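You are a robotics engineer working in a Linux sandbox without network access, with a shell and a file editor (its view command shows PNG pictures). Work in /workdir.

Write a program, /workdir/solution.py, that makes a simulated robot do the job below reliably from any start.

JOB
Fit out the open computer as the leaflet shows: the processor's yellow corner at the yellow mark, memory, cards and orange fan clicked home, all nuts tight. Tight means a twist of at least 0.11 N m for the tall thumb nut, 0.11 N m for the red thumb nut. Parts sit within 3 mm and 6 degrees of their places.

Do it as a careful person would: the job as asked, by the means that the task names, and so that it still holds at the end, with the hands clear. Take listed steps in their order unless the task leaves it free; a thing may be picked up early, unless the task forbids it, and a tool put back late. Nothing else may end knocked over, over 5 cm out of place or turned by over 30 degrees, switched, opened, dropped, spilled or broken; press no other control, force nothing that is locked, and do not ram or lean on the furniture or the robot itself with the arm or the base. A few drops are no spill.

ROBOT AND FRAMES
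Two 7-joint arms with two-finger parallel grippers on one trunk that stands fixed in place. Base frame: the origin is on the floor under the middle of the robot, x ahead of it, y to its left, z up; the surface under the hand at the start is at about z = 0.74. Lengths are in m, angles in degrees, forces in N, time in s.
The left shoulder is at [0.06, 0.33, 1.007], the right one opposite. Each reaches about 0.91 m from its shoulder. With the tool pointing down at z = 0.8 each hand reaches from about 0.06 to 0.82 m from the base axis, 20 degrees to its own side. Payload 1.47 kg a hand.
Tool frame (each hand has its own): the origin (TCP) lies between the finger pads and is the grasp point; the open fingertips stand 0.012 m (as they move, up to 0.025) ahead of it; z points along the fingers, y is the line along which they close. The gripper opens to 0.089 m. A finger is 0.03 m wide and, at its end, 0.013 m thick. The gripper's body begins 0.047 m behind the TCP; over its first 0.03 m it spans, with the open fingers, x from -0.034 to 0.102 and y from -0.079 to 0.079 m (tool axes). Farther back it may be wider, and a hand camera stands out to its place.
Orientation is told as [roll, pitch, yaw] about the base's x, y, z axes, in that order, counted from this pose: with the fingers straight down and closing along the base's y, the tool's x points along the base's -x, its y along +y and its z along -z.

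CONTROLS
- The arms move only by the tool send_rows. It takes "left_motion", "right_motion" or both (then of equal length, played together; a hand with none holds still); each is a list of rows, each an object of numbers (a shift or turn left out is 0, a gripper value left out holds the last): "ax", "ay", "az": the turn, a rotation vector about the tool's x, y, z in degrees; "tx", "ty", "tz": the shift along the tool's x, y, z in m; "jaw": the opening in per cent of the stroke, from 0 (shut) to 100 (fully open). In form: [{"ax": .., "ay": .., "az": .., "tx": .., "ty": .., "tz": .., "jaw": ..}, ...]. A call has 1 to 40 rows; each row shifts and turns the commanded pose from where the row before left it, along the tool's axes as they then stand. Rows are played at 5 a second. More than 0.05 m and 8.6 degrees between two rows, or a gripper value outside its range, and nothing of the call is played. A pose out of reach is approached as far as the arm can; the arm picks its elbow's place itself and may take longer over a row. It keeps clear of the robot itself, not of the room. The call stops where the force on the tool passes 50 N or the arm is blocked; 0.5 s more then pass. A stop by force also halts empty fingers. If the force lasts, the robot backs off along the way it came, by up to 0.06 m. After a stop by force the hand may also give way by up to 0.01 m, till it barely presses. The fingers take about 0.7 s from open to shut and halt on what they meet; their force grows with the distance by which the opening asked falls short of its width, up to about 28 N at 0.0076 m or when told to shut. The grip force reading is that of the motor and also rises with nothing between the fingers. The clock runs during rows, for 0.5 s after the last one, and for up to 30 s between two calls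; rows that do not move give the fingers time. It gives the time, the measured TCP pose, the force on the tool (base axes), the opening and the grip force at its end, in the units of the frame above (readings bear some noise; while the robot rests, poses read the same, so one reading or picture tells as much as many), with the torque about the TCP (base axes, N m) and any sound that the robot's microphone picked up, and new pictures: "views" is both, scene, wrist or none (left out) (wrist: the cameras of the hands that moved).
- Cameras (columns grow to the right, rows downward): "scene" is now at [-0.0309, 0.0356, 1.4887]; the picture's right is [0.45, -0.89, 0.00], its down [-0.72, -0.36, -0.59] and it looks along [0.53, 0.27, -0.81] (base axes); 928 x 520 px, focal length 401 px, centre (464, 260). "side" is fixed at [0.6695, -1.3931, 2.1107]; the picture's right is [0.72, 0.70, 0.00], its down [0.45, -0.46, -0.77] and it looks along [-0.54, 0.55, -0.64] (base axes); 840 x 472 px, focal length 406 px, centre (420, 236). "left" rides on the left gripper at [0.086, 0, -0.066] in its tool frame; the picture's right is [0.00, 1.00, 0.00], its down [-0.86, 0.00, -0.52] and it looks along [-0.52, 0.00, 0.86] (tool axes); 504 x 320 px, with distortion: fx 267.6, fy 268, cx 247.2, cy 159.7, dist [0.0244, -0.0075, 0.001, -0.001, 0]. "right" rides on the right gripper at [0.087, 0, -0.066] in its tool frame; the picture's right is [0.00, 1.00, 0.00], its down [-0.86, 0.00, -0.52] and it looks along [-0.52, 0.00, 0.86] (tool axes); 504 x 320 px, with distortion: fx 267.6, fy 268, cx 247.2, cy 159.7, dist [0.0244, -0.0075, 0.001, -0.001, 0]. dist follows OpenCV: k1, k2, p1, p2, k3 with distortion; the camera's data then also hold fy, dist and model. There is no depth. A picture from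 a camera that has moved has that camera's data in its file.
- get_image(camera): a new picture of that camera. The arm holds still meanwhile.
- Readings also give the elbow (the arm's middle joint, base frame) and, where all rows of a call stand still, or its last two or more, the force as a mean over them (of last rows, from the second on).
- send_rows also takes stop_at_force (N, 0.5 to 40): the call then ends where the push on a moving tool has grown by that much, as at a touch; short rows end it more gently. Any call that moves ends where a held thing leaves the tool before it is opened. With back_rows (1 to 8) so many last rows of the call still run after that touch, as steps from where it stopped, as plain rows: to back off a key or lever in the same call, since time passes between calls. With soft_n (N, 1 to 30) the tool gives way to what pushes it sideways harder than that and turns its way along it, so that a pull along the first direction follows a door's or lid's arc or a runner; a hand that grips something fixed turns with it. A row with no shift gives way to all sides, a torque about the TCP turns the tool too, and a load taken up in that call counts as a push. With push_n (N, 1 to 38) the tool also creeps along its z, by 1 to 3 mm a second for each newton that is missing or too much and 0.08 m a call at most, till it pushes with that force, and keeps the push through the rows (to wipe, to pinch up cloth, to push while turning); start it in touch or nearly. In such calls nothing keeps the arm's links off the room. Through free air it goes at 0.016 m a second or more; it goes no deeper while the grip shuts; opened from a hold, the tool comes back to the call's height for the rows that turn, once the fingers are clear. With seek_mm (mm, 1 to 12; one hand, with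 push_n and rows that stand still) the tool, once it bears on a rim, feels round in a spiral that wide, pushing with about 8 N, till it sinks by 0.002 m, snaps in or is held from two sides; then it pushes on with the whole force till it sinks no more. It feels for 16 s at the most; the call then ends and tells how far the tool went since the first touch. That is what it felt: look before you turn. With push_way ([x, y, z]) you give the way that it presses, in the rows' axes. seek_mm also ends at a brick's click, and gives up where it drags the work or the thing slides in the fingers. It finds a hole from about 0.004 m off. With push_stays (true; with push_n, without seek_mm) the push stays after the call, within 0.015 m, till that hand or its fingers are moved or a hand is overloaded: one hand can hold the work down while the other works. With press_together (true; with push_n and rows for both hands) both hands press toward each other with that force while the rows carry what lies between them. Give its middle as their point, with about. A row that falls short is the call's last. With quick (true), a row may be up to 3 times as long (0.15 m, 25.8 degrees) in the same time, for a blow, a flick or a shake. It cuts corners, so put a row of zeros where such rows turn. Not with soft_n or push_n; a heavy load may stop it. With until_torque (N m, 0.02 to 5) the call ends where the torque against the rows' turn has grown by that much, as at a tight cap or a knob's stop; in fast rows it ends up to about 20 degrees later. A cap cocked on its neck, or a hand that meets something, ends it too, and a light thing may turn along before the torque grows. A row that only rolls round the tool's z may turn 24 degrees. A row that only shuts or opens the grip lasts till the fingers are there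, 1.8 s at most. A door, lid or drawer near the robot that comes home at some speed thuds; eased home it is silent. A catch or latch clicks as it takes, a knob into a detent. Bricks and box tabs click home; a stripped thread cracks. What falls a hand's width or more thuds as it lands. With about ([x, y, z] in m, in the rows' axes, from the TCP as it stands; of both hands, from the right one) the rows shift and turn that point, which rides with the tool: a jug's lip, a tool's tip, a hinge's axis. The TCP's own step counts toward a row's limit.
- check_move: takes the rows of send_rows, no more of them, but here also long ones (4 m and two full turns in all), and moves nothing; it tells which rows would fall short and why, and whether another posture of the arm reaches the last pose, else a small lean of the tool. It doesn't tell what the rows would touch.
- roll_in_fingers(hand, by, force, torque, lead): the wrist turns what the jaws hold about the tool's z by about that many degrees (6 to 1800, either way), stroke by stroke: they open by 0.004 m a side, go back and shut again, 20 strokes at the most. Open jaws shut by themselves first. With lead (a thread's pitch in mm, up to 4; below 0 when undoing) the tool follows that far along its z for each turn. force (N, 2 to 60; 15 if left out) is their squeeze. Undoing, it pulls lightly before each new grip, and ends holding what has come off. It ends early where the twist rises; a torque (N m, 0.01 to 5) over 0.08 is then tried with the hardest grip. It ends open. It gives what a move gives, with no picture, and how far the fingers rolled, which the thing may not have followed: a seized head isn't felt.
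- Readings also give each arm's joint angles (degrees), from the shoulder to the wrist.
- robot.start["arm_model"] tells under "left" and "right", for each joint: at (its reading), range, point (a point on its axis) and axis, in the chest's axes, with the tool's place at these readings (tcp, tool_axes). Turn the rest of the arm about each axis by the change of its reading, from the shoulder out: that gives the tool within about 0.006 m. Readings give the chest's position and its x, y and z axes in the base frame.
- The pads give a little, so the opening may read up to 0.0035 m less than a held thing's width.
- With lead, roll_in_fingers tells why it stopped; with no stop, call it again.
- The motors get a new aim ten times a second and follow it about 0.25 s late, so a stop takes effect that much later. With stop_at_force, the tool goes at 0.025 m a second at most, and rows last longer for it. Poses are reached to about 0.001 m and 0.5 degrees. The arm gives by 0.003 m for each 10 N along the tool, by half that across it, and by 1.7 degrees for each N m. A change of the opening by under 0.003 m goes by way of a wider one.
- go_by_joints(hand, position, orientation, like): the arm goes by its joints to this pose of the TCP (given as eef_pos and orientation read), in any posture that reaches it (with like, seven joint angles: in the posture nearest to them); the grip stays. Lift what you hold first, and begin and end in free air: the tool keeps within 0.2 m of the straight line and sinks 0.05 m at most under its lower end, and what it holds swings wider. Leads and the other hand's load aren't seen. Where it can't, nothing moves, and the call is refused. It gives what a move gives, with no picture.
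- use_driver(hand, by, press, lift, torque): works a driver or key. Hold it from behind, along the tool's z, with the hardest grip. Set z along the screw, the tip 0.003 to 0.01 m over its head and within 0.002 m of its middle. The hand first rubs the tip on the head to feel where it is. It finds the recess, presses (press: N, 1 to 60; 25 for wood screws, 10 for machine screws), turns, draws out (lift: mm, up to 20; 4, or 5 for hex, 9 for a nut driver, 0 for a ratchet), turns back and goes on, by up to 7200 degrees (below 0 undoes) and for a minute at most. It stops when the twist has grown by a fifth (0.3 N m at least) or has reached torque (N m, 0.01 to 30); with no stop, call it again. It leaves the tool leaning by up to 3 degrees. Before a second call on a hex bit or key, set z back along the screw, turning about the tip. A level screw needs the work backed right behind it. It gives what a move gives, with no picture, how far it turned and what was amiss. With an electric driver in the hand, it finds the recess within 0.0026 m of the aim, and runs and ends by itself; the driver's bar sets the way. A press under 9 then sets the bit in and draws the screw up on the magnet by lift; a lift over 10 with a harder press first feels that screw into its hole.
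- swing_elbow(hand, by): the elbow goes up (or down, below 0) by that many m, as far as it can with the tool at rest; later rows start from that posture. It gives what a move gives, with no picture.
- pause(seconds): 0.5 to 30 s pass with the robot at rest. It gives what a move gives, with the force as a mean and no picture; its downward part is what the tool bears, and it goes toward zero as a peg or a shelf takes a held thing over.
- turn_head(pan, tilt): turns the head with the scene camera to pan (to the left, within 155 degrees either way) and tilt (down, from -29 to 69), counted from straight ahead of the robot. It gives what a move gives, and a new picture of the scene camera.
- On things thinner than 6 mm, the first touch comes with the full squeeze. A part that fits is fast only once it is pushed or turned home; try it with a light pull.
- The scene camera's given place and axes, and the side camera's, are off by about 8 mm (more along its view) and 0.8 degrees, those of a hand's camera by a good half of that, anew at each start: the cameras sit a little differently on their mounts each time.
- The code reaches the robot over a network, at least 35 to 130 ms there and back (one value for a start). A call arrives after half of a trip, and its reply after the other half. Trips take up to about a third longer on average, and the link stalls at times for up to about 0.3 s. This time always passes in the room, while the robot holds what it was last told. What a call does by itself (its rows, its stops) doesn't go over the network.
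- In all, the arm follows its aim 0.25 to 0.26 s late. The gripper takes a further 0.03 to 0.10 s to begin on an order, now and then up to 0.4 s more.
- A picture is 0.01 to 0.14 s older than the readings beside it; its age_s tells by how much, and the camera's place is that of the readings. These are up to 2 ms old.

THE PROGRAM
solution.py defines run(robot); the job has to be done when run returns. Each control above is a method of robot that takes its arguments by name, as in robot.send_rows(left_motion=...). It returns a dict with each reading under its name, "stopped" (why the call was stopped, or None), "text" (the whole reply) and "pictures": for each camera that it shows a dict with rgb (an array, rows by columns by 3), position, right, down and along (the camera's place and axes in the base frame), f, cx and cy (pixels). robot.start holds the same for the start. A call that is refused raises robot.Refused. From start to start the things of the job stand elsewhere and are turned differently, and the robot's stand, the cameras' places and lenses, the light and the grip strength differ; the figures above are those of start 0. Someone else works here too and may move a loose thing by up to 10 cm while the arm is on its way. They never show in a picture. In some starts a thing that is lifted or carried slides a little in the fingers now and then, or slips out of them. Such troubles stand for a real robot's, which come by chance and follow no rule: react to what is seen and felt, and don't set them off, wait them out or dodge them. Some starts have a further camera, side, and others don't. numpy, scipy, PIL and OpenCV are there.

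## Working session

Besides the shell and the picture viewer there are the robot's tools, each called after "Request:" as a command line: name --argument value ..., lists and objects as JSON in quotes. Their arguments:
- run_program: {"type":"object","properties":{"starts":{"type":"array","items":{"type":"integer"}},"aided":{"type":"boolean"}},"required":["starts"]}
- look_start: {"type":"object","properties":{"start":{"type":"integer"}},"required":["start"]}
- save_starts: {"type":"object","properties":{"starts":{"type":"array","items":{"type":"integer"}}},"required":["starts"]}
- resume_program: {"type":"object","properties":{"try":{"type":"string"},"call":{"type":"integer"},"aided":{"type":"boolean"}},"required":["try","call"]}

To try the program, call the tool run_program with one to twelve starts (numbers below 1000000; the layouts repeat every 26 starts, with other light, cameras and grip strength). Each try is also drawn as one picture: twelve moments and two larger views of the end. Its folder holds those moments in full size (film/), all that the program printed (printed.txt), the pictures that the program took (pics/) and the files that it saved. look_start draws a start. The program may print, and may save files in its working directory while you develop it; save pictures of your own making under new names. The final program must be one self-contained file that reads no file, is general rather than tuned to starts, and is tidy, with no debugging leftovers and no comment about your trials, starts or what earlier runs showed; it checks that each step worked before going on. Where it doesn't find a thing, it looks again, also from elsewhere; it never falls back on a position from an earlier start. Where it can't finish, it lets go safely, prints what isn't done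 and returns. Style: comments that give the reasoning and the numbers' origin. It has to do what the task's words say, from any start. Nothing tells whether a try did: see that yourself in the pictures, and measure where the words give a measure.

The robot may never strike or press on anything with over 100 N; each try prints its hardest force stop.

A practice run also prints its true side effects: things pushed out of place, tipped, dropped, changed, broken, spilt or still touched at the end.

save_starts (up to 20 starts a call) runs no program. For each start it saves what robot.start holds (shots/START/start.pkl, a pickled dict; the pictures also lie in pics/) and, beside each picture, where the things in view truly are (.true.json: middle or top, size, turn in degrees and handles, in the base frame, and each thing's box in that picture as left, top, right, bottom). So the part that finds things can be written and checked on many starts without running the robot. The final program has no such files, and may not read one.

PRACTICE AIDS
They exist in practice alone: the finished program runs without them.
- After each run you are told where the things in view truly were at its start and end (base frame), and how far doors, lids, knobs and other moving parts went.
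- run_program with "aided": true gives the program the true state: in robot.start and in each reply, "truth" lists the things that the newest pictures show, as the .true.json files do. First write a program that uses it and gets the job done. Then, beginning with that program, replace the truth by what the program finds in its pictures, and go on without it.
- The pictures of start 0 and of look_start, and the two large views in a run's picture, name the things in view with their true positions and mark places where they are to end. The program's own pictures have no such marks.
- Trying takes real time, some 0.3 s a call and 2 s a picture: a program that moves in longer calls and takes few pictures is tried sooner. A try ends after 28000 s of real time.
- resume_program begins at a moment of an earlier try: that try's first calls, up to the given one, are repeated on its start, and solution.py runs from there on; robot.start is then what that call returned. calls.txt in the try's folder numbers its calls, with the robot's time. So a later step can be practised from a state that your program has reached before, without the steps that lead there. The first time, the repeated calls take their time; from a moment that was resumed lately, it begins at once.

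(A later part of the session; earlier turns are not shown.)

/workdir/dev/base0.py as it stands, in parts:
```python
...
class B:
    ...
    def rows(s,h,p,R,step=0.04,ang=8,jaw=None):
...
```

```bash
mkdir -p /workdir/src; cd /workdir
cat > dev/build.sh <<'E'
#!/bin/bash
cd /workdir; python - <<'P'
import glob
open('dev/sol.py','w').write('\n\n'.join(open(f).read().strip('\n')+'\n' for f in sorted(glob.glob('src/*.py'))))
P
E
chmod +x dev/build.sh
cat > src/00_head.py <<'E'
"""Fit out the open computer as its leaflet shows.

Every thing on the table has a model made of a few coloured solids.  The hand
cameras are calibrated on the case, the models are fitted to their pictures, and
the same models keep the grippers clear of everything.  Each part is then taken
home in a loop of look, plan, act and check, so a part that was moved, has slid
or has fallen is simply found and planned for again.

Lengths are in mm and poses are 4 x 4 matrices; only class Hand speaks to the
robot, in its metres.
"""
import heapq
import itertools

import cv2
import numpy as np
from scipy.spatial.transform import Rotation

cv2.setNumThreads(1)
TABLE = 740.0  # height of the table top, from the task
X, Y, Z = np.eye(3)
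RANDOM = np.random.default_rng(0)
E
cat > src/10_geometry.py <<'E'
# ------------------------------------------------------------------ geometry

def pose(position=(0, 0, 0), turn=(0, 0, 0)):
    """Pose(s) from position(s) and rotation vector(s) in degrees."""
    position, turn = np.broadcast_arrays(np.asarray(position, float), np.asarray(turn, float))
    T = np.zeros(position.shape[:-1] + (4, 4))
    rotation = Rotation.from_rotvec(turn.reshape(-1, 3).copy(), degrees=True)
    T[..., :3, :3] = rotation.as_matrix().reshape(turn.shape[:-1] + (3, 3))
    T[..., :3, 3] = position
    T[..., 3, 3] = 1
    return T


def spin(axis, degrees):
    return pose(turn=np.multiply.outer(degrees, axis))


def frame(z, y, position=(0, 0, 0)):
    """The pose whose z and y axes are the given perpendicular unit vectors."""
    T = pose(position)
    T[:3, :3] = np.column_stack([np.cross(y, z), y, z])
    return T


def inverse(T):
    out = T.copy()
    out[..., :3, :3] = np.swapaxes(T[..., :3, :3], -1, -2)
    out[..., :3, 3] = -np.einsum('...ji,...j->...i', T[..., :3, :3], T[..., :3, 3])
    return out


def apply(T, points):
    """Points (n, 3) carried by one pose or by each of a stack of poses."""
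    return points @ np.swapaxes(T[..., :3, :3], -1, -2) + T[..., None, :3, 3]


def shifted(T, by):
    out = T.copy()
    out[..., :3, 3] += by
    return out


def nudged(T, step):
    """Pose(s) shifted by step[:3] and turned in place by step[3:], in base axes."""
    out = pose(turn=step[..., 3:]) @ T
    out[..., :3, 3] = T[..., :3, 3] + step[..., :3]
    return out


def turn_of(T):
    """Rotation vector(s) of pose(s), in degrees."""
    flat = Rotation.from_matrix(T[..., :3, :3].reshape(-1, 3, 3)).as_rotvec(degrees=True)
    return flat.reshape(T.shape[:-2] + (3,))


def norm(v):
    return np.sqrt(np.einsum('...i,...i', v, v))


def unit(v):
    return v / (norm(v)[..., None] + 1e-12)


def angle(a, b):
    """Angle between unit vectors, in degrees."""
    return np.degrees(np.arccos(np.clip(np.sum(a * b, -1), -1, 1)))


BOX, ROD, WEDGE = range(3)


class Solids:
    """Boxes, rods (round about their z) and wedges (the half of a box at its -x -y corner)."""

    def __init__(self, T, half, kind, paint):
        self.T, self.half, self.kind, self.paint = T, half, kind, paint

    @staticmethod
    def join(many):
        return Solids(*(np.concatenate([getattr(s, name) for s in many])
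                        for name in ('T', 'half', 'kind', 'paint')))

    def __getitem__(self, which):
        return Solids(self.T[which], self.half[which], self.kind[which], self.paint[which])

    def __len__(self):
        return len(self.half)

    def at(self, T):
        return Solids(T @ self.T, self.half, self.kind, self.paint)

    def corners(self):
        signs = np.array(list(itertools.product((-1, 1), repeat=3)))
        return apply(self.T, signs * self.half[:, None])

    def contain(self, points):
        """Whether each point lies inside any of the solids."""
        p = apply(inverse(self.T), points) / self.half[:, None]
        kind = self.kind[:, None]
        return ((np.abs(p).max(-1) < 1) & ((kind != ROD) | (norm(p[..., :2]) < 1))
                & ((kind != WEDGE) | (p[..., 0] + p[..., 1] < 0))).any(0)


def cast(rays, solids):
    """Depth and index (-1 for none) of the first solid on each ray (x, y, 1) from the origin."""
    # Only rays within the bounds of a solid's projected corners are tested against it.
    corners = solids.corners()
    ahead = corners[..., 2] > 1
    flat = corners[..., :2] / np.maximum(corners[..., 2:], 1)
    low, high = flat.min(1).astype(np.float32), flat.max(1).astype(np.float32)
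    x, y = rays[:, 0].astype(np.float32), rays[:, 1].astype(np.float32)
    near = np.flatnonzero(ahead.any(1) & (low[:, 0] < x.max()) & (high[:, 0] > x.min())
                          & (low[:, 1] < y.max()) & (high[:, 1] > y.min()))
    low, high = low[near], high[near]
    s, r = np.nonzero((x > low[:, :1]) & (x < high[:, :1]) & (y > low[:, 1:]) & (y < high[:, 1:]))
    s = near[s]
    # In a solid's own frame, scaled to the unit cube, a ray is o + t d.
    back = (inverse(solids.T)[:, :3] / solids.half[:, :, None]).transpose(1, 2, 0)
    o = back[:, 3][:, s]
    d = back[:, 0][:, s] * x[r] + back[:, 1][:, s] * y[r] + back[:, 2][:, s] + 1e-12
    middle, reach = -o / d, 1 / np.abs(d)
    enter, leave = (middle - reach).max(0), (middle + reach).min(0)
    k = np.flatnonzero(solids.kind[s] == ROD)
    a = d[0, k] ** 2 + d[1, k] ** 2
    b = -(o[0, k] * d[0, k] + o[1, k] * d[1, k]) / a
    root = np.sqrt(np.maximum(b * b - (o[0, k] ** 2 + o[1, k] ** 2 - 1) / a, 0))
    enter[k], leave[k] = np.maximum(enter[k], b - root), np.minimum(leave[k], b + root)
    k = np.flatnonzero(solids.kind[s] == WEDGE)
    slope = d[0, k] + d[1, k]
    cut = -(o[0, k] + o[1, k]) / slope
    enter[k] = np.where(slope < 0, np.maximum(enter[k], cut), enter[k])
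    leave[k] = np.where(slope > 0, np.minimum(leave[k], cut), leave[k])
    k = np.flatnonzero((enter < leave) & (enter > 0))
    depth, index = np.full(len(rays), 1e6), np.full(len(rays), -1)
    np.minimum.at(depth, r[k], enter[k])
    k = k[enter[k] == depth[r[k]]]
    index[r[k]] = s[k]
    return depth, index


def clearance(moving, poses, fixed, sweep=(0, 0, 0), enough=30.0):
    """For each pose, the gap between `moving` put there and `fixed` (below 0: overlap).

    All solids count as boxes, and `moving` is smeared along its `sweep` vector (base axes).
    The gap is the widest along the 15 separating axes, and is told up to `enough`.
    """
    poses = poses.reshape(-1, 4, 4)
    out = np.full(len(poses), float(enough))
    sweep = np.broadcast_to(np.asarray(sweep, float) / 2, (len(poses), 3))
    T = poses[:, None] @ moving.T
    centre = T[..., :3, 3] + sweep[:, None]
    extent = np.einsum('pmij,mj->pmi', np.abs(T[..., :3, :3]), moving.half) + np.abs(sweep[:, None])
    other = np.einsum('fij,fj->fi', np.abs(fixed.T[:, :3, :3]), fixed.half) + enough
    near = np.ones(centre.shape[:2] + (len(fixed),), bool)
    for i in range(3):
        near &= np.abs(centre[..., i, None] - fixed.T[:, i, 3]) < extent[..., i, None] + other[:, i]
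    pairs = np.argwhere(near)
    for first in range(0, len(pairs), 20000):  # in pieces, to bound the memory
        p, m, f = pairs[first:first + 20000].T
        into = np.swapaxes(fixed.T[f, :3, :3], 1, 2)
        R = (into @ T[p, m, :3, :3]).transpose(1, 2, 0)
        c = np.einsum('nij,nj->in', into, centre[p, m] - fixed.T[f, :3, 3])
        s = np.einsum('nij,nj->in', into, sweep[p])
        a, b, A = fixed.half[f].T, moving.half[m].T, np.abs(R)
        gap = np.maximum((np.abs(c) - np.abs(s) - a - (A * b).sum(1)).max(0),
                         (np.abs((R * c[:, None]).sum(0)) - np.abs((R * s[:, None]).sum(0))
                          - b - (A * a[:, None]).sum(0)).max(0))
        for i, j in itertools.product(range(3), repeat=2):
            u, v, x, y = (i + 1) % 3, (i + 2) % 3, (j + 1) % 3, (j + 2) % 3
            wide = (np.abs(c[v] * R[u, j] - c[u] * R[v, j]) - np.abs(s[v] * R[u, j] - s[u] * R[v, j])
                    - a[u] * A[v, j] - a[v] * A[u, j] - b[x] * A[i, y] - b[y] * A[i, x])
            length = np.hypot(R[u, j], R[v, j])
            gap = np.maximum(gap, np.where(length > 0.05, wide / np.maximum(length, 0.05), -1e6))
        np.minimum.at(out, p, gap)
    return out
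E
```

```text
(no output)
```

```bash
cd /workdir && ls && ls dev src && cat src/00_head.py src/10_geometry.py && cat dev/build.sh
```

```text
dev
pics
runs
shots
solution.py
src
start0
tmp
dev:
__pycache__
arm0.pkl
ba.py
base0.py
build.sh
exp.py
kin0.py
lay.py
lg.sh
mos.py
ortho.py
rec.py
sharp.py
show.py
t1.py
t2.py
t3.py
tomo.py

src:
00_head.py
10_geometry.py
"""Fit out the open computer as its leaflet shows.

Every thing on the table has a model made of a few coloured solids.  The hand
cameras are calibrated on the case, the models are fitted to their pictures, and
the same models keep the grippers clear of everything.  Each part is then taken
home in a loop of look, plan, act and check, so a part that was moved, has slid
or has fallen is simply found and planned for again.

Lengths are in mm and poses are 4 x 4 matrices; only class Hand speaks to the
robot, in its metres.
"""
import heapq
import itertools

import cv2
import numpy as np
from scipy.spatial.transform import Rotation

cv2.setNumThreads(1)
TABLE = 740.0  # height of the table top, from the task
X, Y, Z = np.eye(3)
RANDOM = np.random.default_rng(0)
# ------------------------------------------------------------------ geometry

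def pose(position=(0, 0, 0), turn=(0, 0, 0)):
    """Pose(s) from position(s) and rotation vector(s) in degrees."""
    position, turn = np.broadcast_arrays(np.asarray(position, float), np.asarray(turn, float))
    T = np.zeros(position.shape[:-1] + (4, 4))
    rotation = Rotation.from_rotvec(turn.reshape(-1, 3).copy(), degrees=True)
    T[..., :3, :3] = rotation.as_matrix().reshape(turn.shape[:-1] + (3, 3))
    T[..., :3, 3] = position
    T[..., 3, 3] = 1
    return T


def spin(axis, degrees):
    return pose(turn=np.multiply.outer(degrees, axis))


def frame(z, y, position=(0, 0, 0)):
    """The pose whose z and y axes are the given perpendicular unit vectors."""
    T = pose(position)
    T[:3, :3] = np.column_stack([np.cross(y, z), y, z])
    return T


def inverse(T):
    out = T.copy()
    out[..., :3, :3] = np.swapaxes(T[..., :3, :3], -1, -2)
    out[..., :3, 3] = -np.einsum('...ji,...j->...i', T[..., :3, :3], T[..., :3, 3])
    return out


def apply(T, points):
    """Points (n, 3) carried by one pose or by each of a stack of poses."""
    return points @ np.swapaxes(T[..., :3, :3], -1, -2) + T[..., None, :3, 3]


def shifted(T, by):
    out = T.copy()
    out[..., :3, 3] += by
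    return out


def nudged(T, step):
    """Pose(s) shifted by step[:3] and turned in place by step[3:], in base axes."""
    out = pose(turn=step[..., 3:]) @ T
    out[..., :3, 3] = T[..., :3, 3] + step[..., :3]
    return out


def turn_of(T):
    """Rotation vector(s) of pose(s), in degrees."""
    flat = Rotation.from_matrix(T[..., :3, :3].reshape(-1, 3, 3)).as_rotvec(degrees=True)
    return flat.reshape(T.shape[:-2] + (3,))


def norm(v):
    return np.sqrt(np.einsum('...i,...i', v, v))


def unit(v):
    return v / (norm(v)[..., None] + 1e-12)


def angle(a, b):
    """Angle between unit vectors, in degrees."""
    return np.degrees(np.arccos(np.clip(np.sum(a * b, -1), -1, 1)))


BOX, ROD, WEDGE = range(3)


class Solids:
    """Boxes, rods (round about their z) and wedges (the half of a box at its -x -y corner)."""

    def __init__(self, T, half, kind, paint):
        self.T, self.half, self.kind, self.paint = T, half, kind, paint

    @staticmethod
    def join(many):
        return Solids(*(np.concatenate([getattr(s, name) for s in many])
                        for name in ('T', 'half', 'kind', 'paint')))

    def __getitem__(self, which):
        return Solids(self.T[which], self.half[which], self.kind[which], self.paint[which])

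    def __len__(self):
        return len(self.half)

    def at(self, T):
        return Solids(T @ self.T, self.half, self.kind, self.paint)

    def corners(self):
        signs = np.array(list(itertools.product((-1, 1), repeat=3)))
        return apply(self.T, signs * self.half[:, None])

    def contain(self, points):
        """Whether each point lies inside any of the solids."""
        p = apply(inverse(self.T), points) / self.half[:, None]
        kind = self.kind[:, None]
        return ((np.abs(p).max(-1) < 1) & ((kind != ROD) | (norm(p[..., :2]) < 1))
                & ((kind != WEDGE) | (p[..., 0] + p[..., 1] < 0))).any(0)


def cast(rays, solids):
    """Depth and index (-1 for none) of the first solid on each ray (x, y, 1) from the origin."""
    # Only rays within the bounds of a solid's projected corners are tested against it.
    corners = solids.corners()
    ahead = corners[..., 2] > 1
    flat = corners[..., :2] / np.maximum(corners[..., 2:], 1)
    low, high = flat.min(1).astype(np.float32), flat.max(1).astype(np.float32)
    x, y = rays[:, 0].astype(np.float32), rays[:, 1].astype(np.float32)
    near = np.flatnonzero(ahead.any(1) & (low[:, 0] < x.max()) & (high[:, 0] > x.min())
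                          & (low[:, 1] < y.max()) & (high[:, 1] > y.min()))
    low, high = low[near], high[near]
    s, r = np.nonzero((x > low[:, :1]) & (x < high[:, :1]) & (y > low[:, 1:]) & (y < high[:, 1:]))
    s = near[s]
    # In a solid's own frame, scaled to the unit cube, a ray is o + t d.
    back = (inverse(solids.T)[:, :3] / solids.half[:, :, None]).transpose(1, 2, 0)
    o = back[:, 3][:, s]
    d = back[:, 0][:, s] * x[r] + back[:, 1][:, s] * y[r] + back[:, 2][:, s] + 1e-12
    middle, reach = -o / d, 1 / np.abs(d)
    enter, leave = (middle - reach).max(0), (middle + reach).min(0)
    k = np.flatnonzero(solids.kind[s] == ROD)
    a = d[0, k] ** 2 + d[1, k] ** 2
    b = -(o[0, k] * d[0, k] + o[1, k] * d[1, k]) / a
    root = np.sqrt(np.maximum(b * b - (o[0, k] ** 2 + o[1, k] ** 2 - 1) / a, 0))
    enter[k], leave[k] = np.maximum(enter[k], b - root), np.minimum(leave[k], b + root)
    k = np.flatnonzero(solids.kind[s] == WEDGE)
    slope = d[0, k] + d[1, k]
    cut = -(o[0, k] + o[1, k]) / slope
    enter[k] = np.where(slope < 0, np.maximum(enter[k], cut), enter[k])
    leave[k] = np.where(slope > 0, np.minimum(leave[k], cut), leave[k])
    k = np.flatnonzero((enter < leave) & (enter > 0))
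    depth, index = np.full(len(rays), 1e6), np.full(len(rays), -1)
    np.minimum.at(depth, r[k], enter[k])
    k = k[enter[k] == depth[r[k]]]
    index[r[k]] = s[k]
    return depth, index


def clearance(moving, poses, fixed, sweep=(0, 0, 0), enough=30.0):
    """For each pose, the gap between `moving` put there and `fixed` (below 0: overlap).

    All solids count as boxes, and `moving` is smeared along its `sweep` vector (base axes).
    The gap is the widest along the 15 separating axes, and is told up to `enough`.
    """
    poses = poses.reshape(-1, 4, 4)
    out = np.full(len(poses), float(enough))
    sweep = np.broadcast_to(np.asarray(sweep, float) / 2, (len(poses), 3))
    T = poses[:, None] @ moving.T
    centre = T[..., :3, 3] + sweep[:, None]
    extent = np.einsum('pmij,mj->pmi', np.abs(T[..., :3, :3]), moving.half) + np.abs(sweep[:, None])
    other = np.einsum('fij,fj->fi', np.abs(fixed.T[:, :3, :3]), fixed.half) + enough
    near = np.ones(centre.shape[:2] + (len(fixed),), bool)
    for i in range(3):
        near &= np.abs(centre[..., i, None] - fixed.T[:, i, 3]) < extent[..., i, None] + other[:, i]
    pairs = np.argwhere(near)
    for first in range(0, len(pairs), 20000):  # in pieces, to bound the memory
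        p, m, f = pairs[first:first + 20000].T
        into = np.swapaxes(fixed.T[f, :3, :3], 1, 2)
        R = (into @ T[p, m, :3, :3]).transpose(1, 2, 0)
        c = np.einsum('nij,nj->in', into, centre[p, m] - fixed.T[f, :3, 3])
        s = np.einsum('nij,nj->in', into, sweep[p])
        a, b, A = fixed.half[f].T, moving.half[m].T, np.abs(R)
        gap = np.maximum((np.abs(c) - np.abs(s) - a - (A * b).sum(1)).max(0),
                         (np.abs((R * c[:, None]).sum(0)) - np.abs((R * s[:, None]).sum(0))
                          - b - (A * a[:, None]).sum(0)).max(0))
        for i, j in itertools.product(range(3), repeat=2):
            u, v, x, y = (i + 1) % 3, (i + 2) % 3, (j + 1) % 3, (j + 2) % 3
            wide = (np.abs(c[v] * R[u, j] - c[u] * R[v, j]) - np.abs(s[v] * R[u, j] - s[u] * R[v, j])
                    - a[u] * A[v, j] - a[v] * A[u, j] - b[x] * A[i, y] - b[y] * A[i, x])
            length = np.hypot(R[u, j], R[v, j])
            gap = np.maximum(gap, np.where(length > 0.05, wide / np.maximum(length, 0.05), -1e6))
        np.minimum.at(out, p, gap)
    return out
#!/bin/bash
cd /workdir; python - <<'P'
import glob
open('dev/sol.py','w').write('\n\n'.join(open(f).read().strip('\n')+'\n' for f in sorted(glob.glob('src/*.py'))))
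P
```

```bash
cd /workdir; cat dev/kin0.py dev/rec.py dev/lay.py
```

```text
import numpy as np, pickle
from scipy.spatial.transform import Rotation as Rot
R0=np.diag([-1.,1,-1])
def ori2R(o): return Rot.from_euler('xyz',o,degrees=True).as_matrix()@R0
def rod(a,t):
    K=np.array([[0,-a[2],a[1]],[a[2],0,-a[0]],[-a[1],a[0],0]])
    return np.eye(3)+np.sin(t)*K+(1-np.cos(t))*K@K
class Arm:
    def __init__(s,m,chest=np.array([0,0,1.0066])):
        s.at=np.radians(m['at']); s.rng=np.radians(m['range']); s.pt=np.array(m['point'])+chest; s.ax=np.array(m['axis']); s.ax/=np.linalg.norm(s.ax,axis=1)[:,None]
        s.tcp=np.array(m['tcp'])+chest; s.R=np.array(m['tool_axes']).T
    def fk(s,q):
        R=np.eye(3);t=np.zeros(3);P=[];A=[]
        for i in range(7):
            P.append(R@s.pt[i]+t);A.append(R@s.ax[i])
            Ri=rod(s.ax[i],q[i]-s.at[i])
            t=t+R@(s.pt[i]-Ri@s.pt[i]);R=R@Ri
        return R@s.tcp+t,R@s.R,np.array(P),np.array(A)
    def ik(s,p,R,q,it=60):
        q=q.copy()
        for i in range(it):
            t,Rc,P,A=s.fk(q)
            e=np.r_[p-t,0.3*Rot.from_matrix(R@Rc.T).as_rotvec()]
            if np.linalg.norm(e)<2e-4: return q,True
            J=np.vstack([np.cross(A,t-P).T,0.3*A.T])
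            dq=J.T@np.linalg.solve(J@J.T+1e-4*np.eye(6),e)
            dq*=min(1,0.3/np.abs(dq).max())
            q=np.clip(q+dq,s.rng[:,0],s.rng[:,1])
        return q,False
if __name__=='__main__':
    m=pickle.load(open('dev/arm0.pkl','rb'))
    for h in m:
        a=Arm(m[h])
        t,R,P,A=a.fk(np.zeros(7)); print(h,np.round(t,4),np.round(R,3),np.round(P,4),np.round(A,3),sep='\n')
    a=Arm(m['left'])
    for q,p in (([-145.9, -22.8, 122.8, 113.5, 41.0, 40.3, 133.4],[0.6184, 0.5022, 0.9201]),([-59.2, -1.6, 53.2, 136.0, 25.1, 10.9, 151.0],[0.5987, 0.4, 0.9479])):
        print(a.fk(np.radians(q))[0]-p)
    a=Arm(m['right'])
    for z in (0.75,0.8,0.85,0.9):
      for tilt in (0,10,20,30,45):
        q=a.at.copy(); q[0]=0
        for r in np.arange(0.5,1.0,0.005):
            q2,ok=a.ik(np.array([0.06+r,-0.33,z]),ori2R([0,-tilt,0]),q)
            if not ok: break
            q=q2
        print(z,tilt,round(r,3),np.round(np.degrees(q)))
import sys; sys.path.insert(0,'/workdir/dev')
from base0 import *
from kin0 import Arm
CAMP=np.array([0.0865,0,-0.066]); TILT=np.radians(31.1)
CAMR=np.array([[0,1,0],[-np.cos(TILT),0,-np.sin(TILT)],[-np.sin(TILT),0,np.cos(TILT)]]).T
LOG=open('log.txt','w') if os.path.exists('printed.txt') else sys.stdout
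def log(*a): print(*a,file=LOG,flush=True)
class Rec(B):
    def __init__(s,robot):
        super().__init__(robot); s.shots=[]; s.arm={h:Arm(robot.start['arm_model'][h]) for h in('left','right')}
        s.cmd={h:B.pose(s,h) for h in ('left','right')}
    def pose(s,h): return s.cmd[h]
    def rep(s,what,h,t0):
        p,R=B.pose(s,h); pc,Rc=s.cmd[h]
        log(what,h,np.round(pc,4),np.round(R2ori(Rc),1),'err',np.round((p-pc)*1e3,1),np.round(np.degrees(Rot.from_matrix(R@Rc.T).as_rotvec()),1),'F',s.last[h+'_force'],'w',s.last[h+'_width'],s.last['stopped'],'dt',round(s.last['time_s']-t0,1))
    def move(s,h,p,o,step=0.04,jaw=None,**kw):
        R=ori2R(o) if np.ndim(o)==1 else o; t0=s.last['time_s']
        rows=s.rows(h,np.array(p,float),R,step,jaw=jaw)
        for i in range(0,len(rows),40):
            s.last=s.r.send_rows(**{h+'_motion':rows[i:i+40]},**kw)
        s.cmd[h]=(np.array(p,float),R); s.rep('move',h,t0)
        return s.last
    def snap(s,h,tag=''):
        r=s.r.get_image(camera=h)
        p=dict(r['pictures'][h]); p['hand']=h; p['tcp']=s.last[h+'_eef_pos']; p['ori']=s.last[h+'_orientation']; p['truth']=r.get('truth'); p['tag']=tag; p['q']=s.last[h+'_joint angles']; p['width']=s.last[h+'_width']
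        p['cmd']=s.cmd[h]; p['cmds']=dict(s.cmd); p['last']={k:v for k,v in s.last.items() if k not in('pictures','truth')}
        s.shots.append(p)
    def save(s): pickle.dump(s.shots,open('shots.pkl','wb'))
    def best_q(s,h,p,R):
        a=s.arm[h]; q0=np.radians(s.last[h+'_joint angles']); best=None
        sg=-1 if h=='left' else 1
        az=np.arctan2(p[1]-a.pt[0][1],p[0]-a.pt[0][0])
        for j3 in (0,-0.6,0.6):
          for j7 in (-2.4,0,2.4):
            q,ok=a.ik(p,R,np.array([sg*az-j3*0.8,0.3,j3,1.6,0,1.2,j7]),40)
            if ok:
                c=np.abs(q-q0).max()*0.3+abs(q[2])+abs(q[4])*0.5+3*max(0,abs(q[6])-2.9)
                if best is None or c<best[0]: best=(c,q)
        return None if best is None else best[1]
    def goj(s,h,p,R):
        if np.ndim(R)==1: R=ori2R(R)
        p=np.array(p,float); q=s.best_q(h,p,R)
        if q is None: log('unreachable',p); return False
        t0=s.last['time_s']
        try: s.last=s.r.go_by_joints(hand=h,position=[float(x) for x in p],orientation=[float(x) for x in R2ori(R)],like=[float(x) for x in np.degrees(q)])
        except s.r.Refused as e: log('refused',p,R2ori(R),e); return False
        s.cmd[h]=(p,R); s.rep('goj',h,t0)
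        return True
    def view(s,h,T,yaw,pitch,d,zmin=0.86,tag='',n=1):
        R=ori2R([0,pitch,yaw]); al=R@CAMR[:,2]+0.15*(-R@CAMR[:,1]); al/=np.linalg.norm(al)
        while True:
            p=np.array(T)-al*d-R@CAMP
            if (p+R[:,2]*0.02)[2]>=zmin: break
            d+=0.005
        if s.best_q(h,p,R) is None: log('skip',p); return
        p0,Rc=s.pose(h)
        if Rot.from_matrix(Rc.T@R).magnitude()>0.6 or np.linalg.norm(p-p0)>0.09 and min(p[2],p0[2])<0.86:
            if p0[2]<0.93: s.move(h,[p0[0],p0[1],0.93],Rc)
            if not s.goj(h,[p[0],p[1],max(p[2],0.93)],R): return
        if np.linalg.norm(s.pose(h)[0]-p)>0.0001: s.move(h,p,R,stop_at_force=None) if False else s.move(h,p,R)
        for i in range(n): s.snap(h,tag)
def th(robot,name):
    return [t for t in robot.start['truth'] if t['name']==name]
import json,glob,sys,numpy as np
def layout(n):
    out=[]
    for d in glob.glob('/workdir/shots/*'):
        if int(d.split('/')[-1])%26!=n%26: continue
        for f in sorted(glob.glob(d+'/pics/*.true.json')):
            for t in json.load(open(f))['things']:
                if not any(o['name']==t['name'] and np.linalg.norm(np.subtract(o['centre'],t['centre']))<0.006 for o in out): out.append(t)
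    return sorted(out,key=lambda t:t['name'])
if __name__=='__main__':
    for n in sys.argv[1:]:
        print(n)
        for t in layout(int(n)): print(' ',t['name'],t['centre'],t['size'],t['yaw'],t['tilt'],t['foot_top_z'],round(np.hypot(t['centre'][0]-0.06,t['centre'][1]-0.33),3))
```

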